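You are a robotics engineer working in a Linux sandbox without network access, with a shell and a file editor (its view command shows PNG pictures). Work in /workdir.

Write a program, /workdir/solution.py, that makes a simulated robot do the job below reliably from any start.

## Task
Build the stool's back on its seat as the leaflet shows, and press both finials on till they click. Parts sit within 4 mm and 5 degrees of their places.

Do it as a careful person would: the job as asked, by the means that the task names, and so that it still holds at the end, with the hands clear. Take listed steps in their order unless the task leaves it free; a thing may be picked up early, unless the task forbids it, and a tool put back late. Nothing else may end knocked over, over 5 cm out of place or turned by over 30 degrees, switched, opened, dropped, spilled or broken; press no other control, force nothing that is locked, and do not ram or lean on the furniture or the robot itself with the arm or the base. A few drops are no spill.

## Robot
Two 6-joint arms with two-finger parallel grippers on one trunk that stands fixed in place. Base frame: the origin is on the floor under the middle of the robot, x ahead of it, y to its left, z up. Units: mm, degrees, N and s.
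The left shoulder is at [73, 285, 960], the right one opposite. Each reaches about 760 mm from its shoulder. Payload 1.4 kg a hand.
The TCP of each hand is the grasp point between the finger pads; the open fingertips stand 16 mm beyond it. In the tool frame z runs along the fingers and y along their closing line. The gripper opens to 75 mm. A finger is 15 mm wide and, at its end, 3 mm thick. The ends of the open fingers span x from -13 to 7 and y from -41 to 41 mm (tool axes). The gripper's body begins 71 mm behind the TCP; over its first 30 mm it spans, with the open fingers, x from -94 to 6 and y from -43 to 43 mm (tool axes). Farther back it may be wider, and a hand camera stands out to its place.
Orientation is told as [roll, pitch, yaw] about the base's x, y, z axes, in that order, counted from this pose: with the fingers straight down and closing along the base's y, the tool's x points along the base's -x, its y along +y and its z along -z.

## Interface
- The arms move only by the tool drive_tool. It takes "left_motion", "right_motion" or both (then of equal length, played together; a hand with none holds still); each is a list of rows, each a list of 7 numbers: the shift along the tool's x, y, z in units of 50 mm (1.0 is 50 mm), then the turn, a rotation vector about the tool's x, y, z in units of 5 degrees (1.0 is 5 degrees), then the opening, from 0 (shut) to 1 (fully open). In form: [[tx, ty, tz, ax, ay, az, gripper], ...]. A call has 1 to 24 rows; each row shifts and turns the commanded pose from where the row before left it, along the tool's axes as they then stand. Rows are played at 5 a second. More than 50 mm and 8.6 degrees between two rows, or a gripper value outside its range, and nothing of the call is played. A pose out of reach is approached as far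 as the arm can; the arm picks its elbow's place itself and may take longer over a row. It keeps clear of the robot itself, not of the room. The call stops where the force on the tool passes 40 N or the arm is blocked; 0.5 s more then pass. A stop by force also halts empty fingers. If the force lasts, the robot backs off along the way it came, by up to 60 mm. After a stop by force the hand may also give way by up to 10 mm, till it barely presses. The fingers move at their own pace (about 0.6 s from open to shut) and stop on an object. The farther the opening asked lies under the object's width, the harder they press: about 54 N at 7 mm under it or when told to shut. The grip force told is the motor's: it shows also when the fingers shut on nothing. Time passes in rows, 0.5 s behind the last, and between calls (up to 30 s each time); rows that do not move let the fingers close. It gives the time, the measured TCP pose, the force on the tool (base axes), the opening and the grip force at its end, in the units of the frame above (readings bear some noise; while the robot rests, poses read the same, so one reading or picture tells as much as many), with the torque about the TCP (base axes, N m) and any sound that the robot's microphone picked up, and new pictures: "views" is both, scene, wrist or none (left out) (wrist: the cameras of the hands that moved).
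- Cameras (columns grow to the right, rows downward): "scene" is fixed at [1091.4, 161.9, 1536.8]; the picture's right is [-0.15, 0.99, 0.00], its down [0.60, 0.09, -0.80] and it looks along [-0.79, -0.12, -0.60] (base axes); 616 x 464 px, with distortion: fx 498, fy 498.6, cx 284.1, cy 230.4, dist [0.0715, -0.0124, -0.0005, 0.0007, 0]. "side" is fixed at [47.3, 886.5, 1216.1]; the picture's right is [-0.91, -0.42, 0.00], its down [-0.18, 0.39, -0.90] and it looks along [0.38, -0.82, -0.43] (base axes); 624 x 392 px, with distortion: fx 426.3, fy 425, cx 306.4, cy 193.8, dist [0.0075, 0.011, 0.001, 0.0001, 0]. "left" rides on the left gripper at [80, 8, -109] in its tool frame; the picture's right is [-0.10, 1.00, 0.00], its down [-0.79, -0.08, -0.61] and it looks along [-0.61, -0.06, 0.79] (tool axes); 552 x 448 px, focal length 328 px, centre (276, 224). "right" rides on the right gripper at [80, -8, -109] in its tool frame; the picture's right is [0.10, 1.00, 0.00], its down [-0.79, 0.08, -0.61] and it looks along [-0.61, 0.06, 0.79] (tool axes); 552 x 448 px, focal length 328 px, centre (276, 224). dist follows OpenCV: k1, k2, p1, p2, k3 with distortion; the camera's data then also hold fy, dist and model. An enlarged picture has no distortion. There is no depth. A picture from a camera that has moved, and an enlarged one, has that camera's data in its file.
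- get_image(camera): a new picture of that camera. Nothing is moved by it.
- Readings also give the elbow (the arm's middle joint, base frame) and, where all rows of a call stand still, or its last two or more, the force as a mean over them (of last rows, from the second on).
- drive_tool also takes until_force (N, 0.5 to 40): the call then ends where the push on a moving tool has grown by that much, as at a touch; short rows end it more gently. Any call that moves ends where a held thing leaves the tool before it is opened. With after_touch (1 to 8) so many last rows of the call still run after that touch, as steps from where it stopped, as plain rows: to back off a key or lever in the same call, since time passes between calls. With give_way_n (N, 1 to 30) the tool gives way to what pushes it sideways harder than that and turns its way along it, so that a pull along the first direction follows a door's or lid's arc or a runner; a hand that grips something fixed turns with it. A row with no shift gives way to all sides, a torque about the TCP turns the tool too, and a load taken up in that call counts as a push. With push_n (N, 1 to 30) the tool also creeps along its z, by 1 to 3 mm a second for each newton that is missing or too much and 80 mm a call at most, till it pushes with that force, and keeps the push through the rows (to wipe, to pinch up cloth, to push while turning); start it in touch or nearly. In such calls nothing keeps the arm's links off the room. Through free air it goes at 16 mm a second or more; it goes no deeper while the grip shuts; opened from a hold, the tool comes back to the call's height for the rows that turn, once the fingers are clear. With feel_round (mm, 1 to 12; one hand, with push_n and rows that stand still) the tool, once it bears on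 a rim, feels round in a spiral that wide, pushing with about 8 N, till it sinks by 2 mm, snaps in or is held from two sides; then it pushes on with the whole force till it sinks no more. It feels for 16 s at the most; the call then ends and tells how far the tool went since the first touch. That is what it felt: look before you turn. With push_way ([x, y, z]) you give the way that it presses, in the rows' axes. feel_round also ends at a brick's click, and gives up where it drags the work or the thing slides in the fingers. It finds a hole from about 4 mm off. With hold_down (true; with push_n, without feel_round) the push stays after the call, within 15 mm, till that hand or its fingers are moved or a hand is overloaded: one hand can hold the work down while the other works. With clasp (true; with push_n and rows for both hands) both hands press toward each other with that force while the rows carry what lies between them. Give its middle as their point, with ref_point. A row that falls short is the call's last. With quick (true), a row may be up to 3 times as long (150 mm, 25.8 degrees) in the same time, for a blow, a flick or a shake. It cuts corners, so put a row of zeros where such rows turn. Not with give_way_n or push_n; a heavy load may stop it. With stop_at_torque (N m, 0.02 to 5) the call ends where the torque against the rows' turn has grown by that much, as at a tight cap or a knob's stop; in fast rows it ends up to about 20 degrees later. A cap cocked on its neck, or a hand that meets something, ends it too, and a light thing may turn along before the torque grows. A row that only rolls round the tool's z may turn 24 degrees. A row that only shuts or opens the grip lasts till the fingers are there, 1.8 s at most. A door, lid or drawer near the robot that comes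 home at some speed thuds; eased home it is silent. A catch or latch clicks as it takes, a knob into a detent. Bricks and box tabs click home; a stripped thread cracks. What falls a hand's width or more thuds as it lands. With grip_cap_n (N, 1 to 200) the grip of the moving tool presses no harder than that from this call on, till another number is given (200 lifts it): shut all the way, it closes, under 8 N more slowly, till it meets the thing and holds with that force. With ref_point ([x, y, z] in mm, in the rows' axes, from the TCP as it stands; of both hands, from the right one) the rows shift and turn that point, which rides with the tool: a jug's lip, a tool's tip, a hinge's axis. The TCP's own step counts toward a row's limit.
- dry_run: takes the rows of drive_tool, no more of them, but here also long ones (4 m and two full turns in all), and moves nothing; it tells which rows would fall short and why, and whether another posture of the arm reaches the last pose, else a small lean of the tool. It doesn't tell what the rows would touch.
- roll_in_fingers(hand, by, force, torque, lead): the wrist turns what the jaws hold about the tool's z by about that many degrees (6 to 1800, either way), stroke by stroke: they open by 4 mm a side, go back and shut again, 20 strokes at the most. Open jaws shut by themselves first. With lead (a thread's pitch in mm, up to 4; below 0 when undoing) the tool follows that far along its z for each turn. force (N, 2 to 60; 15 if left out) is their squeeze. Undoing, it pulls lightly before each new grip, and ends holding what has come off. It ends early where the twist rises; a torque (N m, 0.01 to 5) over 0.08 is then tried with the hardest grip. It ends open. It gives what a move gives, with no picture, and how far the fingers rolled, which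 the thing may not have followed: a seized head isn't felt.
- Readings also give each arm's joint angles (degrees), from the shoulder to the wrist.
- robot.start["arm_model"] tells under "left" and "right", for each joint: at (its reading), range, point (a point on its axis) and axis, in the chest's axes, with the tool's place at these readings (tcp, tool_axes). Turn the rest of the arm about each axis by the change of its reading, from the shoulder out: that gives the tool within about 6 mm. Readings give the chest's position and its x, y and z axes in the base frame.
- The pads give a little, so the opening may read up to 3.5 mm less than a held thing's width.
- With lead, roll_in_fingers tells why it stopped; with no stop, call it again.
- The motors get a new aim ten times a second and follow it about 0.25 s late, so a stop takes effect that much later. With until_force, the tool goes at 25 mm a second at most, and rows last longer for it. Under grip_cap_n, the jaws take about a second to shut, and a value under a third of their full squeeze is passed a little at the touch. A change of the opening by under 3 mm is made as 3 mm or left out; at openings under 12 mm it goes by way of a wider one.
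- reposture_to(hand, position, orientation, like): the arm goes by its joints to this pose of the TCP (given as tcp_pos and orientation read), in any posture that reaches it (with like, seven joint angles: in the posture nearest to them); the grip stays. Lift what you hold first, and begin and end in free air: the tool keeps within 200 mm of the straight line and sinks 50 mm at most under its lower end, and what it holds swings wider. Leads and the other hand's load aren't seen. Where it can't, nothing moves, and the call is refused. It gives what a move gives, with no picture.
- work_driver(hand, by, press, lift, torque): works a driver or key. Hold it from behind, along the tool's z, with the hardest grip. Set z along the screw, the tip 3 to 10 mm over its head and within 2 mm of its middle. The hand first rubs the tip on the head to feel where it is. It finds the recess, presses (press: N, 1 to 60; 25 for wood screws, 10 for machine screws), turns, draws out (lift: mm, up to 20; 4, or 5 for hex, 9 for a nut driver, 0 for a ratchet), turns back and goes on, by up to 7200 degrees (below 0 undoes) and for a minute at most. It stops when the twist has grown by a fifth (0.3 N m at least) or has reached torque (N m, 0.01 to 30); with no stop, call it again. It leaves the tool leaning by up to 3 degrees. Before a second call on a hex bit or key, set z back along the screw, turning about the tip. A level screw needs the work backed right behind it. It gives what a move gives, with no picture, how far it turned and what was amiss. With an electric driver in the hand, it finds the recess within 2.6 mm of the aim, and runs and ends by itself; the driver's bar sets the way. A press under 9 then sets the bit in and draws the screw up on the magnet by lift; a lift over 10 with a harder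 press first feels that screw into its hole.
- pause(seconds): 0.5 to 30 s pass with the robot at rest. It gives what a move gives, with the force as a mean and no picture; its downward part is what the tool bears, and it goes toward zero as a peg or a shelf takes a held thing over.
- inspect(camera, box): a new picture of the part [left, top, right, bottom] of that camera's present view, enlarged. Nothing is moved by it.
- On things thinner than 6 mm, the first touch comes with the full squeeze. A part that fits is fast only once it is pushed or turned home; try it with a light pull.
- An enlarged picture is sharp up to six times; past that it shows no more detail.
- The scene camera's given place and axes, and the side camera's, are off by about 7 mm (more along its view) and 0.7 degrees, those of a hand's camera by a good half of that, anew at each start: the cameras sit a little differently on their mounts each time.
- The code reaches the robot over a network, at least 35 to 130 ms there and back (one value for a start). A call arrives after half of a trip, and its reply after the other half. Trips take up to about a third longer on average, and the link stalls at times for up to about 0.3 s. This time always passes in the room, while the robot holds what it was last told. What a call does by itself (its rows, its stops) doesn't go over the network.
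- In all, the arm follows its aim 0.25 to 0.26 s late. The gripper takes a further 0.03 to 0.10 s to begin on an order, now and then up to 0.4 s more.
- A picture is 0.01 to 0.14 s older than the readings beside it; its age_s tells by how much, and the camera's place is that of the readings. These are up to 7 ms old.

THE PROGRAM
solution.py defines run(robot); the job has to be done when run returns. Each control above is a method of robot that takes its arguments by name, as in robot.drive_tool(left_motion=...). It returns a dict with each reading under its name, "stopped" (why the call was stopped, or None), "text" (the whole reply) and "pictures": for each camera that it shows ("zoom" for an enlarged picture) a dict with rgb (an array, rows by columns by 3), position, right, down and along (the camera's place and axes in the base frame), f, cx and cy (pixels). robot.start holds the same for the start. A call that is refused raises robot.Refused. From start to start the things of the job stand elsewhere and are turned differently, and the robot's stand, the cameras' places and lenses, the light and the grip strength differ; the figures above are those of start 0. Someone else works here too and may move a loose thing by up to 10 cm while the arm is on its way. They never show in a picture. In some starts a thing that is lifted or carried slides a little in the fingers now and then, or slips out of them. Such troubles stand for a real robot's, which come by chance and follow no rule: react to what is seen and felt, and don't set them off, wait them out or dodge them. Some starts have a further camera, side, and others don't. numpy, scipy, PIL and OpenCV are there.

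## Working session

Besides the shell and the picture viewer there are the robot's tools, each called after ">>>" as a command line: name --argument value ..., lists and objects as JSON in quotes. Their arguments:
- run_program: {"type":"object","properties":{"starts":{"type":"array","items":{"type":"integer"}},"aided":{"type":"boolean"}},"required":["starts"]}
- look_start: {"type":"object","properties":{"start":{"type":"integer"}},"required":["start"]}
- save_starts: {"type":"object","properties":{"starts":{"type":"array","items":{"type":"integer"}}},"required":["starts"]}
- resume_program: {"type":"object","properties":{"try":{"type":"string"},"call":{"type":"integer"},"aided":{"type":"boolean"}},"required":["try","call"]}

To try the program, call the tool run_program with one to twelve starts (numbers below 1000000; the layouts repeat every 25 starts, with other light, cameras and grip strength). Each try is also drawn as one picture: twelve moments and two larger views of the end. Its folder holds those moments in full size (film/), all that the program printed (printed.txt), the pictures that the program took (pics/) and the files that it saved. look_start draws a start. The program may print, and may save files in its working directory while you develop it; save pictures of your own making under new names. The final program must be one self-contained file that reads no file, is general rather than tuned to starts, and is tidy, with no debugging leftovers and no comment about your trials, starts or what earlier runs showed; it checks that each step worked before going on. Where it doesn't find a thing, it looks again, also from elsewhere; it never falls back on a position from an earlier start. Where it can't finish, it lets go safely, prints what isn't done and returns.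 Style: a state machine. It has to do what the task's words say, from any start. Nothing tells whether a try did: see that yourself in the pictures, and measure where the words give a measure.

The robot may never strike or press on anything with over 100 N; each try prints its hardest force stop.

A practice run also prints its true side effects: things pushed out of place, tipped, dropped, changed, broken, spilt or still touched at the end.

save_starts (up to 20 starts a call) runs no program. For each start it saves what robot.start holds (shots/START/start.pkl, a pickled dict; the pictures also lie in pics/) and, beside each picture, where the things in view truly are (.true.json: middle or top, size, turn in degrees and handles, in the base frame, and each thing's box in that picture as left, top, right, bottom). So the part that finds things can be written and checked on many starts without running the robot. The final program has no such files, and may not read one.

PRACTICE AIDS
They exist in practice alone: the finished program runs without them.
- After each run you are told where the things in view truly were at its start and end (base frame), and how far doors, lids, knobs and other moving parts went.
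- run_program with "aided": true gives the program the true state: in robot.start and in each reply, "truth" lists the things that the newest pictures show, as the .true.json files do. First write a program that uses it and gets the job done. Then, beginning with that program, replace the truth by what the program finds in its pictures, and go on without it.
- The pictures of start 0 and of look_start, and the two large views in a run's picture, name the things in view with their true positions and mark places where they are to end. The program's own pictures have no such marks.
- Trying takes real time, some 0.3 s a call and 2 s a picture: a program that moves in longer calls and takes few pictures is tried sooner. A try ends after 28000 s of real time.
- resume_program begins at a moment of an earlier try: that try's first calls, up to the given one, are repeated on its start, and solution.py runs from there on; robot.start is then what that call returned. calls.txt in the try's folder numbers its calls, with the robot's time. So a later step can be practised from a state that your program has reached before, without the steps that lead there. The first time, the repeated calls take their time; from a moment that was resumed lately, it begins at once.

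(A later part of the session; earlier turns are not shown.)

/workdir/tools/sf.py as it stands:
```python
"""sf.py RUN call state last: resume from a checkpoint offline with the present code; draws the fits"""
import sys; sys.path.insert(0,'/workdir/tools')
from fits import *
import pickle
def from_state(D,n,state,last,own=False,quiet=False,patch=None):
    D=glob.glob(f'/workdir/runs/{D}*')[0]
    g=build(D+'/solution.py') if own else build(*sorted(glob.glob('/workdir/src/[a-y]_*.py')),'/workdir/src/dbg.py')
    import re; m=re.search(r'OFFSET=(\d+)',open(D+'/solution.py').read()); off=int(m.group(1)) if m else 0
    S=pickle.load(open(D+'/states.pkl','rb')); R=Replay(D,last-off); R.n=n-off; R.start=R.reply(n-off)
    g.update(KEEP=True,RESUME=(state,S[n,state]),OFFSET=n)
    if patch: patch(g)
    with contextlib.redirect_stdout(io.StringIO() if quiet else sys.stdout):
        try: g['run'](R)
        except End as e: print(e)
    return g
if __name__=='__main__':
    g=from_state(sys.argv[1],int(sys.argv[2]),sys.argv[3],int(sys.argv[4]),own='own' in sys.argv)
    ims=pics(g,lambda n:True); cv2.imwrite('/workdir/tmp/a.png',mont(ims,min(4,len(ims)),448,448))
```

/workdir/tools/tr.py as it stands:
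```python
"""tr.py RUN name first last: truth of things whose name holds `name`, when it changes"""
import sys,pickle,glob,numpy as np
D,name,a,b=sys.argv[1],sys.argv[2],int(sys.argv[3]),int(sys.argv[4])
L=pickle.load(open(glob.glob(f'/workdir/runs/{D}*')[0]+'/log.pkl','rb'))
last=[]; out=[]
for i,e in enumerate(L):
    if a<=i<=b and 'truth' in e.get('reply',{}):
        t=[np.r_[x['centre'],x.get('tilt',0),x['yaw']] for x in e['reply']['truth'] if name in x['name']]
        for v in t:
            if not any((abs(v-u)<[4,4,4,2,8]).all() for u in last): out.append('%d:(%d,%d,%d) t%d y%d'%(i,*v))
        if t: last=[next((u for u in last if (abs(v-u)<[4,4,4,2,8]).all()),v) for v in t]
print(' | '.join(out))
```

>>> run_program --starts '[8,10,12,15,17,21,22,23,24,36,43,44]' --aided true

```text
start 8: the program ran to its end; ended at 1294 s after 575 calls; force stops 0; side effects: none; picture: runs/026_start8/film.png
truly, at the start (base frame, mm): back post middle [625.0, -440.0, 842.0], turned -90.0 degrees; spindle middle [555.0, -300.0, 827.0], turned -90.0 degrees; spindle middle [485.0, -370.0, 827.0], turned -90.0 degrees; spindle middle [555.0, -370.0, 827.0], turned -90.0 degrees; spindle middle [555.0, -440.0, 827.0], turned -90.0 degrees; spindle middle [625.0, -370.0, 827.0], turned -90.0 degrees; spindle middle [485.0, -300.0, 827.0], turned -90.0 degrees; back post middle [625.0, -300.0, 842.0], turned -90.0 degrees; back rail middle [487.0, 306.0, 756.0], turned 130.0 degrees; ball finial middle [436.0, -314.0, 754.0], turned 160.0 degrees; ball finial middle [336.0, -304.0, 754.0], turned 57.0 degrees; stool seat middle [508.0, -50.0, 754.0], turned -90.0 degrees
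truly, at the end (base frame, mm): back post middle [459.0, -107.0, 781.0], turned -70.0 degrees; spindle middle [627.0, -31.0, 830.0], turned -65.0 degrees; spindle middle [613.0, 11.0, 830.0], turned -30.0 degrees; spindle middle [627.0, -76.0, 830.0], turned -31.0 degrees; spindle middle [611.0, -117.0, 830.0], turned -39.0 degrees; spindle middle [583.0, -151.0, 830.0], turned -66.0 degrees; spindle middle [586.0, 46.0, 830.0], turned -58.0 degrees; back post middle [548.0, 71.0, 845.0], turned -83.0 degrees; back rail middle [487.0, 306.0, 756.0], turned 130.0 degrees; ball finial middle [436.0, -314.0, 754.0], turned 160.0 degrees; ball finial middle [336.0, -304.0, 754.0], turned 57.0 degrees
  | SEARCH #469 t=1021  | SEARCH #472 t=1028  | SEARCH #475 t=1035  | SEARCH #478 t=1045  | SEARCH #481 t=1055  | SEARCH #484 t=1061  | SEARCH #487 t=1069  | SEARCH #490 t=1078  | SEARCH #493 t=1085  | SEARCH #496 t=1092  | SEARCH #499 t=1099  | SEARCH #502 t=1106  | SEARCH #505 t=1113  | SEARCH #508 t=1121  | SEARCH #511 t=1128  | SEARCH #514 t=1136  | SEARCH #517 t=1144  | SEARCH #520 t=1152  | SEARCH #523 t=1158  | SEARCH #526 t=1166  | SEARCH #529 t=1172  | SEARCH #532 t=1178  | SEARCH #535 t=1186  | SEARCH #538 t=1194  | SEARCH #541 t=1207  | SEARCH #544 t=1220  | SEARCH #547 t=1227  | SEARCH #550 t=1236  | SEARCH #553 t=1245  | SEARCH #556 t=1251  | SEARCH #559 t=1258  | SEARCH #562 t=1266  | SEARCH #565 t=1272  | SEARCH #568 t=1278  | SEARCH #571 t=1284  | a post was not found | GIVE_UP #571 t=1284  | not done: right post, rail, left finial, right finial | END #575 t=1294 placed 7

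start 10: the program ran to its end; ended at 1088 s after 465 calls; force stops 0; side effects: none; picture: runs/026_start10/film.png
truly, at the start (base frame, mm): back post middle [575.0, -340.0, 842.0], turned -90.0 degrees; spindle middle [505.0, -200.0, 827.0], turned -90.0 degrees; spindle middle [435.0, -270.0, 827.0], turned -90.0 degrees; spindle middle [505.0, -270.0, 827.0], turned -90.0 degrees; spindle middle [505.0, -340.0, 827.0], turned -90.0 degrees; spindle middle [575.0, -270.0, 827.0], turned -90.0 degrees; spindle middle [435.0, -200.0, 827.0], turned -90.0 degrees; back post middle [575.0, -200.0, 842.0], turned -90.0 degrees; back rail middle [505.0, 364.0, 756.0], turned 166.0 degrees; ball finial middle [663.0, -455.0, 754.0], turned 136.0 degrees; ball finial middle [336.0, -181.0, 754.0], turned 66.0 degrees; stool seat middle [458.0, 50.0, 754.0], turned -90.0 degrees
truly, at the end (base frame, mm): back post middle [500.0, 172.0, 845.0], turned -81.0 degrees; spindle middle [566.0, -14.0, 830.0], turned -57.0 degrees; spindle middle [580.0, 72.0, 830.0], turned -36.0 degrees; spindle middle [580.0, 27.0, 830.0], turned -46.0 degrees; spindle middle [566.0, 114.0, 830.0], turned -38.0 degrees; spindle middle [538.0, -49.0, 830.0], turned -68.0 degrees; spindle middle [537.0, 149.0, 830.0], turned -67.0 degrees; back post middle [500.0, -73.0, 845.0], turned -71.0 degrees; back rail middle [539.0, 50.0, 914.0], turned -90.0 degrees; ball finial middle [500.0, 172.0, 949.0], turned 77.0 degrees; ball finial middle [500.0, -72.0, 949.0], turned 178.0 degrees; stool seat middle [458.0, 50.0, 754.0], turned -90.0 degrees
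the finial is not seen in front of the hand | the finial is not where it was | SEARCH #328 t=712  | END #465 t=1088 placed 11

start 12: the program ran to its end; ended at 1172 s after 496 calls; force stops 0; side effects: none; picture: runs/026_start12/film.png
truly, at the start (base frame, mm): back post middle [575.0, -440.0, 842.0], turned -90.0 degrees; spindle middle [505.0, -300.0, 827.0], turned -90.0 degrees; spindle middle [435.0, -370.0, 827.0], turned -90.0 degrees; spindle middle [505.0, -370.0, 827.0], turned -90.0 degrees; spindle middle [505.0, -440.0, 827.0], turned -90.0 degrees; spindle middle [575.0, -370.0, 827.0], turned -90.0 degrees; spindle middle [435.0, -300.0, 827.0], turned -90.0 degrees; back post middle [575.0, -300.0, 842.0], turned -90.0 degrees; back rail middle [452.0, 319.0, 756.0], turned -49.0 degrees; ball finial middle [302.0, -522.0, 754.0], turned -147.0 degrees; ball finial middle [684.0, -465.0, 754.0], turned 178.0 degrees; stool seat middle [458.0, -50.0, 754.0], turned -90.0 degrees
truly, at the end (base frame, mm): back post middle [500.0, -172.0, 845.0], turned -61.0 degrees; spindle middle [580.0, -72.0, 830.0], turned -38.0 degrees; spindle middle [538.0, 49.0, 830.0], turned -30.0 degrees; spindle middle [565.0, -114.0, 830.0], turned -52.0 degrees; spindle middle [566.0, 14.0, 830.0], turned -16.0 degrees; spindle middle [537.0, -149.0, 830.0], turned -67.0 degrees; spindle middle [580.0, -28.0, 830.0], turned 7.0 degrees; back post middle [500.0, 73.0, 845.0], turned -79.0 degrees; back rail middle [539.0, -50.0, 914.0], turned -90.0 degrees; ball finial middle [500.0, -172.0, 949.0], turned 94.0 degrees; ball finial middle [500.0, 73.0, 949.0], turned -132.0 degrees; stool seat middle [458.0, -50.0, 754.0],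 turned -90.0 degrees
END #496 t=1172 placed 11

start 15: the program ran to its end; ended at 1199 s after 535 calls; force stops 0; side effects: none; picture: runs/026_start15/film.png
truly, at the start (base frame, mm): back post middle [525.0, -440.0, 842.0], turned -90.0 degrees; spindle middle [455.0, -300.0, 827.0], turned -90.0 degrees; spindle middle [385.0, -370.0, 827.0], turned -90.0 degrees; spindle middle [455.0, -370.0, 827.0], turned -90.0 degrees; spindle middle [455.0, -440.0, 827.0], turned -90.0 degrees; spindle middle [525.0, -370.0, 827.0], turned -90.0 degrees; spindle middle [385.0, -300.0, 827.0], turned -90.0 degrees; back post middle [525.0, -300.0, 842.0], turned -90.0 degrees; back rail middle [418.0, 314.0, 756.0], turned -55.0 degrees; ball finial middle [623.0, -438.0, 754.0], turned -21.0 degrees; ball finial middle [299.0, -424.0, 754.0], turned 114.0 degrees; stool seat middle [408.0, -50.0, 754.0], turned -90.0 degrees
truly, at the end (base frame, mm): back post middle [362.0, -103.0, 781.0], turned -70.0 degrees; spindle middle [511.0, -117.0, 830.0], turned -57.0 degrees; spindle middle [486.0, 46.0, 830.0], turned -66.0 degrees; spindle middle [514.0, 12.0, 830.0], turned -39.0 degrees; spindle middle [528.0, -31.0, 830.0], turned 6.0 degrees; spindle middle [483.0, -151.0, 830.0], turned -68.0 degrees; spindle middle [527.0, -75.0, 830.0], turned -8.0 degrees; back post middle [449.0, 71.0, 845.0], turned -91.0 degrees; back rail middle [418.0, 314.0, 756.0], turned -55.0 degrees; ball finial middle [622.0, -441.0, 754.0], turned -65.0 degrees; ball finial middle [299.0, -424.0, 754.0], turned 114.0 degrees; stool seat middle [405.0, -51.0, 754.0], turned -91.0 degrees
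the right post does not go in | the right post does not go in | the post has turned in the fingers | the post is not where it was | SEARCH #324 t=708  | SEARCH #327 t=712  | SEARCH #330 t=721  | SEARCH #333 t=730  | SEARCH #336 t=738  | SEARCH #339 t=747  | SEARCH #342 t=755  | SEARCH #345 t=760  | SEARCH #348 t=766  | SEARCH #351 t=773  | SEARCH #354 t=780  | SEARCH #357 t=786  | SEARCH #360 t=792  | SEARCH #363 t=798  | SEARCH #366 t=805  | SEARCH #369 t=812  | SEARCH #372 t=819  | the right post does not go in | the post has turned in the fingers | the post cannot be put there as it is held | the right post does not go in | the post has turned in the fingers | the post cannot be put there as it is held | the post is not seen in front of the hand | the right post does not go in | GIVE_UP #526 t=1174  | not done: right post, rail, left finial, right finial | END #535 t=1199 placed 7

start 17: the program ran to its end; ended at 1083 s after 467 calls; force stops 0; side effects: none; picture: runs/026_start17/film.png
truly, at the start (base frame, mm): back post middle [525.0, -240.0, 842.0], turned -90.0 degrees; spindle middle [455.0, -100.0, 827.0], turned -90.0 degrees; spindle middle [385.0, -170.0, 827.0], turned -90.0 degrees; spindle middle [455.0, -170.0, 827.0], turned -90.0 degrees; spindle middle [455.0, -240.0, 827.0], turned -90.0 degrees; spindle middle [525.0, -170.0, 827.0], turned -90.0 degrees; spindle middle [385.0, -100.0, 827.0], turned -90.0 degrees; back post middle [525.0, -100.0, 842.0], turned -90.0 degrees; back rail middle [427.0, 506.0, 756.0], turned -138.0 degrees; ball finial middle [269.0, -166.0, 754.0], turned 6.0 degrees; ball finial middle [313.0, -287.0, 754.0], turned -172.0 degrees; stool seat middle [408.0, 150.0, 754.0],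 turned -90.0 degrees
truly, at the end (base frame, mm): back post middle [450.0, 28.0, 845.0], turned -61.0 degrees; spindle middle [515.0, 86.0, 830.0], turned -77.0 degrees; spindle middle [530.0, 172.0, 830.0], turned -8.0 degrees; spindle middle [530.0, 128.0, 830.0], turned -54.0 degrees; spindle middle [515.0, 214.0, 830.0], turned -59.0 degrees; spindle middle [487.0, 51.0, 830.0], turned -68.0 degrees; spindle middle [487.0, 249.0, 830.0], turned -44.0 degrees; back post middle [450.0, 272.0, 845.0], turned -56.0 degrees; back rail middle [489.0, 150.0, 914.0], turned -90.0 degrees; ball finial middle [450.0, 272.0, 949.0], turned 122.0 degrees; ball finial middle [450.0, 28.0, 949.0], turned -88.0 degrees; stool seat middle [408.0, 150.0, 754.0], turned -90.0 degrees; leaflet middle [703.0, 428.0, 873.0], turned -86.0 degrees
END #467 t=1083 placed 11

start 21: the program ran to its end; ended at 997 s after 451 calls; force stops 0; side effects: none; picture: runs/026_start21/film.png
truly, at the start (base frame, mm): back post middle [525.0, -390.0, 842.0], turned -90.0 degrees; spindle middle [455.0, -250.0, 827.0], turned -90.0 degrees; spindle middle [385.0, -320.0, 827.0], turned -90.0 degrees; spindle middle [455.0, -320.0, 827.0], turned -90.0 degrees; spindle middle [455.0, -390.0, 827.0], turned -90.0 degrees; spindle middle [525.0, -320.0, 827.0], turned -90.0 degrees; spindle middle [385.0, -250.0, 827.0], turned -90.0 degrees; back post middle [525.0, -250.0, 842.0], turned -90.0 degrees; back rail middle [426.0, 331.0, 756.0], turned -61.0 degrees; ball finial middle [339.0, -284.0, 754.0], turned 133.0 degrees; ball finial middle [248.0, -264.0, 754.0], turned -105.0 degrees; stool seat middle [408.0, 0.0, 754.0], turned -90.0 degrees
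truly, at the end (base frame, mm): back post middle [450.0, 122.0, 845.0], turned -80.0 degrees; spindle middle [487.0, -99.0, 830.0], turned -69.0 degrees; spindle middle [515.0, 64.0, 830.0], turned -31.0 degrees; spindle middle [530.0, 22.0, 830.0], turned -16.0 degrees; spindle middle [487.0, 99.0, 830.0], turned -45.0 degrees; spindle middle [530.0, -22.0, 830.0], turned -41.0 degrees; spindle middle [515.0, -64.0, 830.0], turned -97.0 degrees; back post middle [365.0, -55.0, 781.0], turned -72.0 degrees; back rail middle [426.0, 331.0, 756.0], turned -61.0 degrees; ball finial middle [337.0, -286.0, 754.0], turned 177.0 degrees; ball finial middle [248.0, -264.0, 754.0], turned -105.0 degrees
EARCH #339 t=731  | SEARCH #342 t=738  | SEARCH #345 t=744  | SEARCH #348 t=750  | SEARCH #351 t=759  | SEARCH #354 t=768  | SEARCH #357 t=776  | SEARCH #360 t=782  | SEARCH #363 t=788  | SEARCH #366 t=797  | SEARCH #369 t=805  | SEARCH #372 t=812  | SEARCH #375 t=818  | SEARCH #378 t=826  | SEARCH #381 t=835  | SEARCH #384 t=843  | SEARCH #387 t=851  | SEARCH #390 t=859  | SEARCH #393 t=867  | SEARCH #396 t=873  | SEARCH #399 t=880  | SEARCH #402 t=888  | SEARCH #405 t=892  | SEARCH #408 t=898  | SEARCH #411 t=903  | SEARCH #414 t=911  | SEARCH #417 t=918  | SEARCH #420 t=924  | SEARCH #423 t=932  | SEARCH #426 t=940  | SEARCH #429 t=950  | SEARCH #432 t=955  | SEARCH #435 t=961  | SEARCH #438 t=970  | SEARCH #441 t=976  | SEARCH #444 t=983  | SEARCH #447 t=988  | a post was not found | GIVE_UP #447 t=988  | not done: right post, rail, left finial, right finial | END #451 t=997 placed 7

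start 22: the program ran to its end; ended at 1444 s after 571 calls; force stops 0; side effects: none; picture: runs/026_start22/film.png
truly, at the start (base frame, mm): back post middle [475.0, -440.0, 842.0], turned -90.0 degrees; spindle middle [405.0, -300.0, 827.0], turned -90.0 degrees; spindle middle [335.0, -370.0, 827.0], turned -90.0 degrees; spindle middle [405.0, -370.0, 827.0], turned -90.0 degrees; spindle middle [405.0, -440.0, 827.0], turned -90.0 degrees; spindle middle [475.0, -370.0, 827.0], turned -90.0 degrees; spindle middle [335.0, -300.0, 827.0], turned -90.0 degrees; back post middle [475.0, -300.0, 842.0], turned -90.0 degrees; back rail middle [424.0, 287.0, 756.0], turned 142.0 degrees; ball finial middle [236.0, -247.0, 754.0], turned 145.0 degrees; ball finial middle [307.0, -520.0, 754.0], turned 174.0 degrees; stool seat middle [358.0, -50.0, 754.0], turned -90.0 degrees
truly, at the end (base frame, mm): back post middle [400.0, -172.0, 845.0], turned -67.0 degrees; spindle middle [480.0, -28.0, 830.0], turned 8.0 degrees; spindle middle [480.0, -72.0, 830.0], turned 19.0 degrees; spindle middle [465.0, -114.0, 830.0], turned -17.0 degrees; spindle middle [437.0, 49.0, 830.0], turned -45.0 degrees; spindle middle [437.0, -149.0, 830.0], turned -59.0 degrees; spindle middle [465.0, 14.0, 830.0], turned 53.0 degrees; back post middle [400.0, 72.0, 845.0], turned -89.0 degrees; back rail middle [439.0, -50.0, 914.0], turned -90.0 degrees; ball finial middle [400.0, 73.0, 949.0], turned 149.0 degrees; ball finial middle [400.0, -172.0, 949.0], turned -150.0 degrees; stool seat middle [357.0, -50.0, 754.0], turned -90.0 degrees
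the left post does not sit right | the hand does not get to the finial | the hand does not get to the finial | the hand does not get to the finial | the hand does not get to the finial | STOPPED 441 stopped in row 7 (right hand): the held thing left the tool; the commanded pose is now the measure | the right arm was stopped: stopped in row 7 (right hand): the held thing left the tool; the commanded pose is  | END #571 t=1444 placed 11

start 23: the program ran to its end; ended at 956 s after 428 calls; force stops 0; side effects: none; picture: runs/026_start23/film.png
truly, at the start (base frame, mm): back post middle [625.0, -340.0, 842.0], turned -90.0 degrees; spindle middle [555.0, -200.0, 827.0], turned -90.0 degrees; spindle middle [485.0, -270.0, 827.0], turned -90.0 degrees; spindle middle [555.0, -270.0, 827.0], turned -90.0 degrees; spindle middle [555.0, -340.0, 827.0], turned -90.0 degrees; spindle middle [625.0, -270.0, 827.0], turned -90.0 degrees; spindle middle [485.0, -200.0, 827.0], turned -90.0 degrees; back post middle [625.0, -200.0, 842.0], turned -90.0 degrees; back rail middle [477.0, 438.0, 756.0], turned -35.0 degrees; ball finial middle [344.0, -372.0, 754.0], turned 163.0 degrees; ball finial middle [344.0, -157.0, 754.0], turned 122.0 degrees; stool seat middle [508.0, 50.0, 754.0], turned -90.0 degrees
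truly, at the end (base frame, mm): back post middle [550.0, 172.0, 845.0], turned -56.0 degrees; spindle middle [615.0, -14.0, 830.0], turned -69.0 degrees; spindle middle [587.0, 149.0, 830.0], turned -54.0 degrees; spindle middle [630.0, 72.0, 830.0], turned -59.0 degrees; spindle middle [630.0, 28.0, 830.0], turned -32.0 degrees; spindle middle [587.0, -49.0, 830.0], turned -68.0 degrees; spindle middle [615.0, 114.0, 830.0], turned -52.0 degrees; back post middle [550.0, -72.0, 845.0], turned -77.0 degrees; back rail middle [589.0, 50.0, 914.0], turned -90.0 degrees; ball finial middle [550.0, -72.0, 949.0], turned -167.0 degrees; ball finial middle [550.0, 172.0, 949.0], turned -103.0 degrees
END #428 t=956 placed 11

start 24: the program ran to its end; ended at 975 s after 439 calls; force stops 0; side effects: none; picture: runs/026_start24/film.png
truly, at the start (base frame, mm): back post middle [575.0, -440.0, 842.0], turned -90.0 degrees; spindle middle [505.0, -300.0, 827.0], turned -90.0 degrees; spindle middle [435.0, -370.0, 827.0], turned -90.0 degrees; spindle middle [505.0, -370.0, 827.0], turned -90.0 degrees; spindle middle [505.0, -440.0, 827.0], turned -90.0 degrees; spindle middle [575.0, -370.0, 827.0], turned -90.0 degrees; spindle middle [435.0, -300.0, 827.0], turned -90.0 degrees; back post middle [575.0, -300.0, 842.0], turned -90.0 degrees; back rail middle [429.0, 282.0, 756.0], turned -48.0 degrees; ball finial middle [342.0, -535.0, 754.0], turned 19.0 degrees; ball finial middle [324.0, -424.0, 754.0], turned -105.0 degrees; stool seat middle [458.0, -50.0, 754.0], turned -90.0 degrees
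truly, at the end (base frame, mm): back post middle [500.0, -172.0, 845.0], turned -63.0 degrees; spindle middle [580.0, -72.0, 830.0], turned -42.0 degrees; spindle middle [537.0, 49.0, 830.0], turned -30.0 degrees; spindle middle [565.0, -114.0, 830.0], turned -44.0 degrees; spindle middle [565.0, 15.0, 830.0], turned -16.0 degrees; spindle middle [537.0, -149.0, 830.0], turned -66.0 degrees; spindle middle [580.0, -27.0, 830.0], turned 7.0 degrees; back post middle [500.0, 73.0, 845.0], turned -80.0 degrees; back rail middle [539.0, -50.0, 914.0], turned -90.0 degrees; ball finial middle [500.0, 73.0, 949.0], turned -107.0 degrees; ball finial middle [500.0, -172.0, 949.0], turned -162.0 degrees; stool seat middle [458.0, -50.0, 754.0], turned -90.0 degrees
END #439 t=975 placed 11

start 36: the program ran to its end; ended at 1019 s after 452 calls; force stops 0; side effects: none; picture: runs/026_start36/film.png
truly, at the start (base frame, mm): back post middle [575.0, -290.0, 842.0], turned -90.0 degrees; spindle middle [505.0, -150.0, 827.0], turned -90.0 degrees; spindle middle [435.0, -220.0, 827.0], turned -90.0 degrees; spindle middle [505.0, -220.0, 827.0], turned -90.0 degrees; spindle middle [505.0, -290.0, 827.0], turned -90.0 degrees; spindle middle [575.0, -220.0, 827.0], turned -90.0 degrees; spindle middle [435.0, -150.0, 827.0], turned -90.0 degrees; back post middle [575.0, -150.0, 842.0], turned -90.0 degrees; back rail middle [506.0, 460.0, 756.0], turned 62.0 degrees; ball finial middle [344.0, -97.0, 754.0], turned 144.0 degrees; ball finial middle [707.0, -106.0, 754.0], turned -47.0 degrees; stool seat middle [458.0, 100.0, 754.0], turned -90.0 degrees
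truly, at the end (base frame, mm): back post middle [499.0, -22.0, 845.0], turned -60.0 degrees; spindle middle [565.0, 36.0, 830.0], turned -66.0 degrees; spindle middle [580.0, 122.0, 830.0], turned -25.0 degrees; spindle middle [580.0, 78.0, 830.0], turned -46.0 degrees; spindle middle [565.0, 164.0, 830.0], turned -37.0 degrees; spindle middle [537.0, 1.0, 830.0], turned -69.0 degrees; spindle middle [537.0, 199.0, 830.0], turned -52.0 degrees; back post middle [500.0, 222.0, 845.0], turned -52.0 degrees; back rail middle [539.0, 100.0, 914.0], turned -90.0 degrees; ball finial middle [500.0, 222.0, 949.0], turned 169.0 degrees; ball finial middle [500.0, -22.0, 949.0], turned -75.0 degrees; stool seat middle [458.0, 100.0, 754.0], turned -90.0 degrees
the hand does not get to the finial | END #452 t=1019 placed 11

start 43: the program ran to its end; ended at 933 s after 420 calls; force stops 0; side effects: none; picture: runs/026_start43/film.png
truly, at the start (base frame, mm): back post middle [575.0, -340.0, 842.0], turned -90.0 degrees; spindle middle [505.0, -200.0, 827.0], turned -90.0 degrees; spindle middle [435.0, -270.0, 827.0], turned -90.0 degrees; spindle middle [505.0, -270.0, 827.0], turned -90.0 degrees; spindle middle [505.0, -340.0, 827.0], turned -90.0 degrees; spindle middle [575.0, -270.0, 827.0], turned -90.0 degrees; spindle middle [435.0, -200.0, 827.0], turned -90.0 degrees; back post middle [575.0, -200.0, 842.0], turned -90.0 degrees; back rail middle [495.0, 427.0, 756.0], turned -90.0 degrees; ball finial middle [327.0, -235.0, 754.0], turned -127.0 degrees; ball finial middle [722.0, -132.0, 754.0], turned 46.0 degrees; stool seat middle [458.0, 50.0, 754.0], turned -90.0 degrees
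truly, at the end (base frame, mm): back post middle [500.0, 172.0, 845.0], turned -73.0 degrees; spindle middle [565.0, -14.0, 830.0], turned -60.0 degrees; spindle middle [580.0, 72.0, 830.0], turned -8.0 degrees; spindle middle [580.0, 28.0, 830.0], turned -34.0 degrees; spindle middle [565.0, 115.0, 830.0], turned -39.0 degrees; spindle middle [537.0, -49.0, 830.0], turned -69.0 degrees; spindle middle [537.0, 149.0, 830.0], turned -65.0 degrees; back post middle [500.0, -73.0, 845.0], turned -76.0 degrees; back rail middle [539.0, 50.0, 914.0], turned -90.0 degrees; ball finial middle [500.0, -73.0, 949.0], turned -144.0 degrees; ball finial middle [500.0, 172.0, 949.0], turned 154.0 degrees; stool seat middle [458.0, 50.0, 754.0], turned -90.0 degrees
END #420 t=933 placed 11

start 44: the program ran to its end; ended at 926 s after 423 calls; force stops 0; side effects: none; picture: runs/026_start44/film.png
truly, at the start (base frame, mm): back post middle [575.0, -340.0, 842.0], turned -90.0 degrees; spindle middle [505.0, -200.0, 827.0], turned -90.0 degrees; spindle middle [435.0, -270.0, 827.0], turned -90.0 degrees; spindle middle [505.0, -270.0, 827.0], turned -90.0 degrees; spindle middle [505.0, -340.0, 827.0], turned -90.0 degrees; spindle middle [575.0, -270.0, 827.0], turned -90.0 degrees; spindle middle [435.0, -200.0, 827.0], turned -90.0 degrees; back post middle [575.0, -200.0, 842.0], turned -90.0 degrees; back rail middle [458.0, 362.0, 756.0], turned -30.0 degrees; ball finial middle [732.0, -225.0, 754.0], turned 31.0 degrees; ball finial middle [297.0, -344.0, 754.0], turned 55.0 degrees; stool seat middle [458.0, 50.0, 754.0], turned -90.0 degrees
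truly, at the end (base frame, mm): back post middle [500.0, 172.0, 845.0], turned -73.0 degrees; spindle middle [565.0, -14.0, 830.0], turned -67.0 degrees; spindle middle [580.0, 72.0, 830.0], turned -7.0 degrees; spindle middle [580.0, 28.0, 830.0], turned -38.0 degrees; spindle middle [565.0, 114.0, 830.0], turned -39.0 degrees; spindle middle [537.0, -49.0, 830.0], turned -61.0 degrees; spindle middle [537.0, 149.0, 830.0], turned -56.0 degrees; back post middle [500.0, -72.0, 845.0], turned -71.0 degrees; back rail middle [539.0, 50.0, 914.0], turned -90.0 degrees; ball finial middle [500.0, -72.0, 949.0], turned 100.0 degrees; ball finial middle [500.0, 173.0, 949.0], turned -179.0 degrees; stool seat middle [458.0, 50.0, 754.0], turned -90.0 degrees
END #423 t=926 placed 11
```

```bash
cd /workdir; for s in 8 15 21; do echo "=== $s"; awk '/^TAKE.*right post/{p=1} p' runs/026_start$s/trace.txt | grep -v "^SEARCH" | cut -c1-165 | head -38; done
```

```text
=== 8
TAKE #248 t=549 right post no. 1 at [ 117.1 -254.3   76.2] cost 7 tilt 54 head 0 -> left post
   fit group #251 r [ 1.6 -0.7 -6.1] moved [ 2.   0.5 -1.4] lean 0.8@102 yaw 0.1 q 0.75
   fit post #251 r [ 119.6 -255.2  -25.4] moved [ 0.4  0.2 -0.1] lean 0.9@96 yaw 0.1 q 0.76
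   approach right 1 miss [-0.4 -0.5 -0.6] bias [-0.  -0.  -0.4  0.4 -0.   0.1]
LINE_UP #255 t=565 
   fit post #263 rl [ 46.5 119.2  19.8] moved [ 7.6  0.3 -1.8] lean 3.9@5 yaw 7.6 q 0.57
   fit post #263 rl [ 46.4 119.4  19.8] moved [ 7.7  0.2 -1.8] lean 4.0@3 yaw 7.6 q 0.58
   approach right 3 miss [ 0.3 -0.9 -0.7] bias [ 0.1 -0.2 -0.2 -0.2  0.1  0.1]
   fit post #268 rl [ 49.1 121.5   6.6] moved [ 0.3 -0.6  1.3] lean 0.1@106 yaw 7.4 q 0.59
   fit post #268 rl [ 49.2 121.5   6.6] moved [ 0.3 -0.9  1.3] lean 0.1@-172 yaw 7.4 q 0.59
   approach right 1 miss [-0.1 -0.4 -0.6] bias [ 0.1 -0.1 -0.3 -0.1  0.  -0. ]
   fit post #271 rl [ 48.2 122.2   4.6] moved [ 0.  -0.1 -0.7] lean 0.1@-64 yaw 7.2 q 0.61
   fit post #271 rl [ 48.3 122.1   4.6] moved [-0.1 -0.2 -0.8] lean 0.1@-105 yaw 7.2 q 0.60
LOWER #271 t=599 
   sink: tcp off [-0.7  0.1 -0.1] turn [-0.2  0.1  0.2] F [-1.8 -1.8  4. ] w 24.2
CHECK #272 t=604 
   release: off [-0.6  0.2 -0.1] lean 0.2@51 yaw 7.7 F [-1.8 -1.8  4. ] w 24.2
   fit post #276 rl [ 48.8 122.7 -19.4] moved [ 0.5 -0.9  0.6] lean 0.4@-83 yaw 7.5 q 0.60
TAKE #276 t=608 right post no. 2 at [ 118.1 -393.6   76.2] cost 6 tilt 54 head -15 -> right post
   fit group #279 r [ 3.7 -1.7 -8.8] moved [ 4.  -0.1 -1.4] lean 1.1@82 yaw 0.0 q 0.73
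   fit post #279 r [ 121.9 -395.9  -24.5] moved [-0.   0.1 -0.1] lean 1.4@87 yaw 0.0 q 0.74
   approach right 1 miss [-0.6 -0.6  0.3] bias [ 0.1  0.  -0.4  0.3  0.1 -0. ]
LINE_UP #283 t=627 
   fit post #289 rl [  39.1 -125.2   16.5] moved [4.1 0.3 0.7] lean 6.1@11 yaw 14.7 q 0.76
   fit post #289 rl [  39.4 -125.2   16.4] moved [3.9 0.7 0.6] lean 5.8@14 yaw 14.7 q 0.77
   approach right 3 miss [-0.7  0.8 -1.9] bias [-0.1 -0.4 -0.4 -0.1 -0.1  0. ]
   fit post #294 rl [  48.8 -122.9    4.6] moved [ 0.3 -0.5  0.5] lean 0.5@127 yaw 15.3 q 0.73
LOWER #294 t=647 
   sink: tcp off [ 5.2 -0.3  8.7] turn [-0.1 -2.  -0.2] F [-2.6 -0.7  5.8] w 24.2
the right post does not go in
RECOVER #297 t=656 
LINE_UP #299 t=659 
   fit post #305 rl [  42.5 -123.7   26.6] moved [3.6 1.9 3.3] lean 4.9@14 yaw 14.9 q 0.63
   fit post #305 rl [  42.8 -123.9   26.4] moved [3.3 2.3 3.1] lean 4.7@19 yaw 14.9 q 0.63
   approach right 2 miss [-0.1  0.7 -1.2] bias [-0.2 -0.4 -0.3  0.4 -0.3 -0.1]
   fit post #309 rl [  48.9 -121.8    2.5] moved [ 0.3  0.5 -2.2] lean 0.3@171 yaw 14.8 q 0.68
LOWER #309 t=673 
   sink: tcp off [11.3  2.5 20.6] turn [ 1.  -4.7 -0.1] F [-2.7 -0.2  6.1] w 23.8
=== 15
TAKE #220 t=477 right post no. 2 at [ 118.9 -252.3   76.2] cost 6 tilt 54 head 0 -> left post
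   fit group #223 r [ 4.1 -0.6 -2. ] moved [ 2.5 -0.6  0.5] lean 0.4@111 yaw -0.2 q 0.78
   fit post #223 r [ 122.3 -254.1  -22.9] moved [0.3 0.1 0. ] lean 0.7@107 yaw -0.2 q 0.71
   approach right 2 miss [ 0.9 -0.3 -1.4] bias [ 0.1 -0.5 -0.3  0.4  0.1  0.2]
LINE_UP #228 t=497 
   fit post #236 rl [ 41.2 123.7  22.5] moved [ 5.8 -1.7 -5.5] lean 4.6@-4 yaw 0.5 q 0.58
   fit post #236 rl [ 38.6 123.4  22.6] moved [11.5 -1.4 -6.4] lean 9.4@0 yaw 0.4 q 0.51
   approach right 3 miss [ 0.1 -0.  -0.3] bias [ 0.1 -0.2 -0.4  0.   0.5  0.2]
   fit post #241 rl [ 49.7 123.6   7.2] moved [1.  0.8 1.5] lean 0.2@176 yaw -0.1 q 0.57
   fit post #241 rl [ 47.1 124.6   7.1] moved [ 7.5 -0.6  1.1] lean 5.3@-15 yaw -0.0 q 0.52
   approach right 3 miss [-0.9  1.5  0. ] bias [ 0.  -0.2 -0.3 -0.1  0.7  0.1]
   fit post #246 rl [ 47.8 123.8   6.3] moved [ 0.4 -0.3  0.3] lean 0.2@-18 yaw 0.2 q 0.56
   fit post #246 rl [ 46.6 125.1   6.2] moved [ 8.  -2.1 -0.3] lean 5.6@-19 yaw 0.3 q 0.52
LOWER #246 t=540 
   sink: tcp off [-0.6 -1.8 -1. ] turn [-0.3 -0.1 -0.1] F [0.6 0.2 2.3] w 24.2
CHECK #247 t=545 
   release: off [-0.6 -1.7 -1. ] lean 0.3@104 yaw -0.1 F [0.6 0.2 2.3] w 24.2
   fit post #251 rl [ 48.8 122.5 -17.1] moved [ 0.2 -0.3  2.9] lean 0.2@-170 yaw -0.0 q 0.54
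TAKE #251 t=550 right post no. 1 at [ 119.6 -392.2   76.2] cost 5 tilt 54 head -15 -> right post
   fit group #254 r [ 3.9 -1.3 -1.1] moved [ 3.1 -1.2  0.7] lean 0.3@80 yaw -0.1 q 0.56
   fit post #254 r [ 122.7 -394.1  -22.3] moved [-0. -0.  0.] lean 0.4@93 yaw -0.1 q 0.57
   approach right 2 miss [ 0.9 -1.2 -0.4] bias [ 0.1 -0.5 -0.1  0.1  0.2  0.2]
LINE_UP #259 t=572 
   fit post #265 rl [  43.6 -125.4   20.7] moved [ 8.8  1.9 -0.5] lean 7.3@18 yaw 15.3 q 0.74
   fit post #265 rl [  43.4 -125.4   20.7] moved [ 8.8  1.8 -0.5] lean 7.4@17 yaw 15.3 q 0.73
   approach right 3 miss [-1.7 -1.1 -1.8] bias [ 0.3 -0.7 -0.1 -0.6  0.5  0.1]
   fit post #270 rl [  46.2 -124.5    5. ] moved [-1.1  0.   0.8] lean 0.6@65 yaw 14.9 q 0.67
   fit post #270 rl [  46.2 -124.5    5. ] moved [-1.2  0.1  0.8] lean 0.6@69 yaw 14.9 q 0.67
   approach right 3 miss [ 0.8 -0.1 -0.1] bias [ 0.2 -0.9 -0.3 -0.3  0.5  0.2]
   fit post #275 rl [  49.1 -122.1    6.5] moved [-0.3  0.6  0.6] lean 0.3@-170 yaw 14.9 q 0.70
LOWER #275 t=606 
   sink: tcp off [ 6.8 -0.3  9.6] turn [ 0.3 -2.1 -0.2] F [-3.  -1.1  6.3] w 23.8
the right post does not go in
RECOVER #278 t=615 
LINE_UP #280 t=618 
   fit post #286 rl [  43.9 -123.6   27.3] moved [ 4.1  1.7 -0.4] lean 5.8@9 yaw 15.0 q 0.65
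   fit post #286 rl [  43.8 -123.7   27.3] moved [ 4.3  1.5 -0.5] lean 5.9@8 yaw 15.0 q 0.63
   approach right 3 miss [-0.5 -0.8 -1.8] bias [ 0.3 -1.1 -0.3 -0.   0.5  0. ]
=== 21
TAKE #222 t=470 right post no. 2 at [ 120.7 -253.6   76.2] cost 7 tilt 54 head 7 -> left post
   fit group #225 r [ 2.8  3.3 -3.5] moved [ 0.4  3.1 -0.6] lean 0.6@73 yaw -0.5 q 0.80
   fit post #225 r [ 121.6 -251.3  -24.4] moved [ 0.5  0.3 -0.1] lean 0.7@64 yaw -0.5 q 0.73
   approach right 2 miss [ 0.6  0.7 -1.5] bias [-0.  -0.3 -0.2 -0.   0.2  0.1]
LINE_UP #230 t=490 
   fit post #238 rl [ 38.2 117.9  22.6] moved [ 8.9 -0.8 -2.5] lean 7.9@2 yaw 0.3 q 0.53
   fit post #238 rl [ 38.2 117.8  22.6] moved [ 9.  -0.9 -2.5] lean 7.9@2 yaw 0.3 q 0.53
   approach right 3 miss [-0.9 -1.6 -0.1] bias [-0.2  0.3 -0.4 -0.5  0.5 -0.1]
   fit post #243 rl [ 50.5 123.3   6.1] moved [5.1 2.3 0.2] lean 1.5@14 yaw 0.1 q 0.51
   fit post #243 rl [ 49.8 123.5   7.1] moved [8.5 2.1 1. ] lean 3.9@2 yaw 0.1 q 0.55
   approach right 2 miss [ 0.5 -0.1  0.3] bias [-0.2  0.2 -0.4 -0.5  0.5 -0.1]
   fit post #247 rl [ 50.3 119.7   5.8] moved [ 4.4 -0.5 -0.6] lean 2.2@45 yaw -0.0 q 0.46
   fit post #247 rl [ 50.  119.9   5.9] moved [ 4.4 -1.2 -0.5] lean 2.1@32 yaw -0.0 q 0.45
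   approach right 1 miss [-0.8 -0.2  0.5] bias [-0.2  0.3 -0.4 -0.6  0.5 -0.2]
   fit post #250 rl [ 47.  121.7   6.2] moved [ 3.1  1.4 -0.4] lean 2.6@30 yaw 0.0 q 0.43
   fit post #250 rl [ 46.8 122.1   5.4] moved [ 7.7  0.6 -1.5] lean 5.1@6 yaw 0.0 q 0.49
the post has turned in the fingers
RECOVER #250 t=535 
LINE_UP #253 t=542 
the post cannot be put there as it is held
RECOVER #253 t=542 
LINE_UP #255 t=545 
the post cannot be put there as it is held
RECOVER #255 t=545 
SET_DOWN #257 t=548 
   release: off [-1.5 -0.7 -5.1] lean 89.9@20 yaw -59.3 F [-3.5 -2.5  1.4] w 23.9
LOOK #262 t=562 
   fit post #268 rr [-144.8  -90.    12.1] moved [-9.6 -7.1  0.3] lean 89.9@16 yaw 18.2 q 0.47
   fit post #268 rr [ 52.9 -30.1  -3. ] moved [ -1.1  -6.6 -17.9] lean 91.7@-161 yaw 19.3 q 0.58
the post is not where it was
RECOVER #268 t=571 
TAKE #305 t=655 right post no. 1 at [ 121.7 -393.1   76.2] cost 7 tilt 54 head -7 -> left post
   fit group #308 r [ 0.8 -2.4 -5.2] moved [ 0.8 -1.6 -1. ] lean 0.6@91 yaw 0.0 q 0.81
   fit post #308 r [ 122.5 -396.4  -24. ] moved [-0.1 -0.2 -0. ] lean 1.0@90 yaw 0.0 q 0.79
   approach right 2 miss [ 0.  -0.5 -0.6] bias [ 0.1 -0.3  0.  -0.3  0.2  0.2]
LINE_UP #313 t=676 
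   fit post #319 rl [ 44.6 121.9  24.1] moved [ 8.3 -0.3 -2.6] lean 5.5@0 yaw 0.6 q 0.54
   fit post #319 rl [ 44.6 121.8  24. ] moved [ 8.3 -0.4 -2.6] lean 5.5@0 yaw 0.6 q 0.55
```

```bash
cd /workdir && for f in runs/024_start*/trace.txt runs/026_start*/trace.txt; do echo -n "${f:5:13} "; awk '/^TAKE.*post no/{p=1;printf " || "} /^TAKE.*(rail|finial|spindle) no/{p=0} p && /fit post.*(rl|lr)/{match($0,/lean [0-9.]+/); l=substr($0,RSTART+5,RLENGTH-5); if ($3!=last) printf "%s/%s ", l, $NF; last=$3} p&&/sink/{match($0,/off \[[^]]*\]/); printf "S%s ", substr($0,RSTART+4,RLENGTH-4)}' $f | cut -c1-260; echo; done
```

```text
024_start107/  || 5.8/0.76 0.9/0.74 0.6/0.74 S[0.7 0.  1.9] 0.5/0.78  || 5.6/0.62 0.6/0.74 0.4/0.57 S[0.8 0.6 1.7] 0.4/0.84 

024_start108/  || 3.2/0.56 0.4/0.65 S[0.5 1.3 0.8] 0.6/0.62  || 6.4/0.75 0.3/0.58 S[0.9 0.3 1.2] 0.3/0.72 

024_start109/  || 4.8/0.76 0.8/0.62 S[ 0.4 -0.4  0.4] 0.5/0.77  || 3.5/0.77 0.5/0.71 0.6/0.73 S[11.5  8.3 20. ] 2.8/0.42 1.0/0.73 0.2/0.73 S[ 2.2  2.4 10.2] 0.3/0.73 

024_start110/  || 7.6/0.55 0.3/0.60 0.1/0.60 0.3/0.65 0.2/0.62 S[ 0.7 -0.7 -0.3] 0.3/0.64  || 5.8/0.72 0.3/0.65 0.5/0.70 S[-0.3 -1.1  0.6] 0.2/0.79 

024_start112/  || 4.9/0.60 0.4/0.65 0.4/0.68 S[-1.2  0.2 -0. ] 0.3/0.63  || 5.5/0.83 0.1/0.76 0.6/0.76 S[-0.7 -0.5 -0.6] 0.5/0.79 

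024_start114/  || 5.1/0.57 0.5/0.63 S[-0.6 -1.   0.8] 0.2/0.69  || 5.6/0.69 0.5/0.71 0.5/0.67 S[0.9 0.7 1.3] 0.2/0.76 

024_start116/  || 5.2/0.53 0.5/0.59 S[-0.5 -0.  -0.6] 0.4/0.62  || 6.3/0.65 0.2/0.63 0.1/0.73 S[-0.4 -0.8  0.1] 0.4/0.81 

024_start20/t  || 4.6/0.62 0.9/0.59 0.4/0.63 S[ 1.5 -0.1  2.9] 0.9/0.74  || 4.7/0.76 1.1/0.74 0.7/0.73 0.5/0.73 S[-0.4  0.4  1.6] 0.6/0.83 

024_start4/tr  || 0.7/0.71 0.7/0.64 0.9/0.64 S[ 0.8 -0.3  0.7] 0.5/0.76  || 6.0/0.78 0.3/0.69 0.2/0.63 S[-0.2 -0.   3.2] 0.7/0.72 

024_start5/tr  || 6.2/0.73 1.0/0.76 S[ 1.3 -0.4  2.7] 0.3/0.81  || 1.0/0.78 0.6/0.71 0.9/0.72 S[ 0.7 -0.2  1.4] 0.6/0.80 

026_start10/t  || 5.7/0.62 0.4/0.59 0.6/0.59 S[ 0.8 -0.9 -1.7] 0.2/0.64  || 4.8/0.69 0.9/0.71 0.2/0.72 S[-0.4  0.5  1.9] 0.4/0.79 

026_start12/t  || 4.5/0.66 0.6/0.64 0.6/0.60 S[ 0.4 -1.  -0.5] 0.3/0.61  || 5.6/0.79 0.4/0.75 S[-1.  -1.  -0.1] 0.3/0.80 

026_start15/t  || 4.6/0.58 0.2/0.57 0.2/0.56 S[-0.6 -1.8 -1. ] 0.2/0.54  || 7.3/0.74 0.6/0.67 0.3/0.70 S[ 6.8 -0.3  9.6] 5.8/0.65 0.6/0.57 0.6/0.58 S[12.7  3.2 21.6] 14.9/0.69  || 2.3/0.59 0.6/0.68 0.6/0.68 0.4/0.67 S[ 9.7  4.  19.7] 9.6/0.64  || 2.1/0.61 0.9/0.64 0.5/0.64 

026_start17/t  || 5.5/0.78 0.7/0.72 0.4/0.78 S[ 0.5 -0.9  1.4] 0.3/0.79  || 6.1/0.80 0.1/0.75 0.4/0.77 S[ 0.1 -0.6  1.1] 0.4/0.86 

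026_start21/t  || 7.9/0.53 1.5/0.51 2.2/0.46 2.6/0.43  || 5.5/0.54 0.8/0.63 0.8/0.63 0.4/0.68 S[-0.   0.4  0.8] 0.4/0.64 

026_start22/t  || 4.1/0.54 0.3/0.65 0.3/0.63 S[-0.3 -0.3 -0.2] 0.4/0.63  || 5.5/0.76 0.5/0.77 S[ 0.6 -1.2  0. ] 0.4/0.77 

026_start23/t  || 0.8/0.48 5.5/0.71 0.6/0.69 0.4/0.67 S[ 0.7 -0.4 -0.7] 1.0/0.66  || 5.3/0.75 0.2/0.73 S[ 0.6 -0.   2.5] 0.3/0.76 

026_start24/t  || 3.9/0.60 0.4/0.64 0.2/0.70 S[ 0.3 -0.6  0.8] 0.3/0.67  || 6.6/0.79 0.2/0.73 0.2/0.68 S[-0.4  0.3  0.5] 0.2/0.78 

026_start36/t  || 6.0/0.66 0.6/0.64 0.6/0.64 S[0.4 0.7 0.7] 0.1/0.75  || 2.0/0.72 0.5/0.68 0.3/0.65 S[-0.1 -0.5  0.3] 0.5/0.80 

026_start43/t  || 3.7/0.58 0.4/0.63 S[ 0.1 -1.3 -0.5] 0.1/0.63  || 5.3/0.63 0.2/0.63 0.5/0.69 S[-0.  -0.4  1.2] 0.3/0.71 

026_start44/t  || 4.6/0.61 1.0/0.72 0.1/0.75 S[ 0.1 -1.   0.7] 0.1/0.67  || 5.5/0.71 0.5/0.66 0.4/0.66 S[0.4 0.1 1.9] 0.5/0.70 

026_start8/tr  || 3.9/0.57 0.1/0.59 0.1/0.61 S[-0.7  0.1 -0.1] 0.4/0.60  || 6.1/0.76 0.5/0.73 S[ 5.2 -0.3  8.7] 4.9/0.63 0.3/0.68 S[11.3  2.5 20.6] 7.6/0.57 0.6/0.71 0.4/0.67 0.2/0.70 0.1/0.72 S[ 8.7  2.8 20.5]  || 1.8/0.67 0.8/0.66 0.6/0.69 0.3/0.62 0.0/0.74 0.1/0.67 0.2/0
```

```bash
cd /workdir && rm -f tmp/a.png; python tools/sf.py 026_start21 230 line_up 251 own | tail -1; python tools/tr.py 026_start21 post 222 270; python tools/tr.py 026_start8 post 248 340;  python tools/tr.py 026_start15 post 220 300
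```

```text
end of log
222:(525,-390,842) t0 y-90 | 222:(525,-250,842) t0 y-90 | 227:(530,-249,842) t3 y-90 | 229:(532,-247,842) t5 y-92 | 230:(528,-248,882) t5 y-92 | 233:(449,121,886) t6 y-99 | 239:(447,124,872) t2 y-99 | 244:(440,122,868) t6 y-99 | 248:(436,122,870) t8 y-99 | 253:(434,120,904) t8 y-99 | 258:(366,-55,829) t75 y-74 | 260:(363,-55,796) t78 y-74 | 261:(365,-55,781) t90 y-72
248:(625,-440,842) t0 y-90 | 248:(625,-300,842) t0 y-90 | 253:(629,-300,842) t2 y-90 | 255:(625,-302,877) t4 y-90 | 258:(552,69,882) t4 y-82 | 264:(548,71,868) t1 y-82 | 272:(548,73,845) t1 y-82 | 281:(630,-441,842) t3 y-90 | 283:(626,-440,876) t5 y-90 | 284:(550,-172,878) t6 y-63 | 290:(547,-172,865) t0 y-63 | 295:(558,-169,854) t6 y-63 | 297:(550,-171,885) t5 y-63 | 306:(548,-171,865) t0 y-63 | 310:(566,-166,865) t9 y-63 | 312:(553,-169,881) t15 y-63 | 315:(551,-165,883) t15 y-56 | 321:(548,-172,865) t1 y-55 | 328:(551,-175,870) t1 y-56 | 331:(546,-175,869) t1 y-56 | 334:(550,-175,869) t1 y-56 | 339:(562,-169,865) t7 y-56
220:(525,-440,842) t0 y-90 | 220:(525,-300,842) t0 y-90 | 225:(530,-301,842) t3 y-90 | 228:(529,-301,885) t4 y-90 | 231:(447,75,888) t5 y-89 | 237:(449,73,871) t1 y-89 | 247:(448,72,845) t1 y-90 | 256:(532,-442,842) t4 y-90 | 258:(534,-442,842) t6 y-90 | 259:(532,-441,882) t6 y-90 | 260:(455,-170,883) t7 y-59 | 266:(447,-173,865) t1 y-59 | 273:(450,-172,870) t1 y-60 | 276:(460,-170,854) t7 y-61 | 278:(454,-172,892) t5 y-62 | 287:(448,-174,864) t1 y-62 | 289:(449,-175,868) t1 y-62 | 292:(448,-171,867) t0 y-62 | 296:(467,-166,865) t10 y-63 | 298:(456,-170,890) t14 y-63
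```

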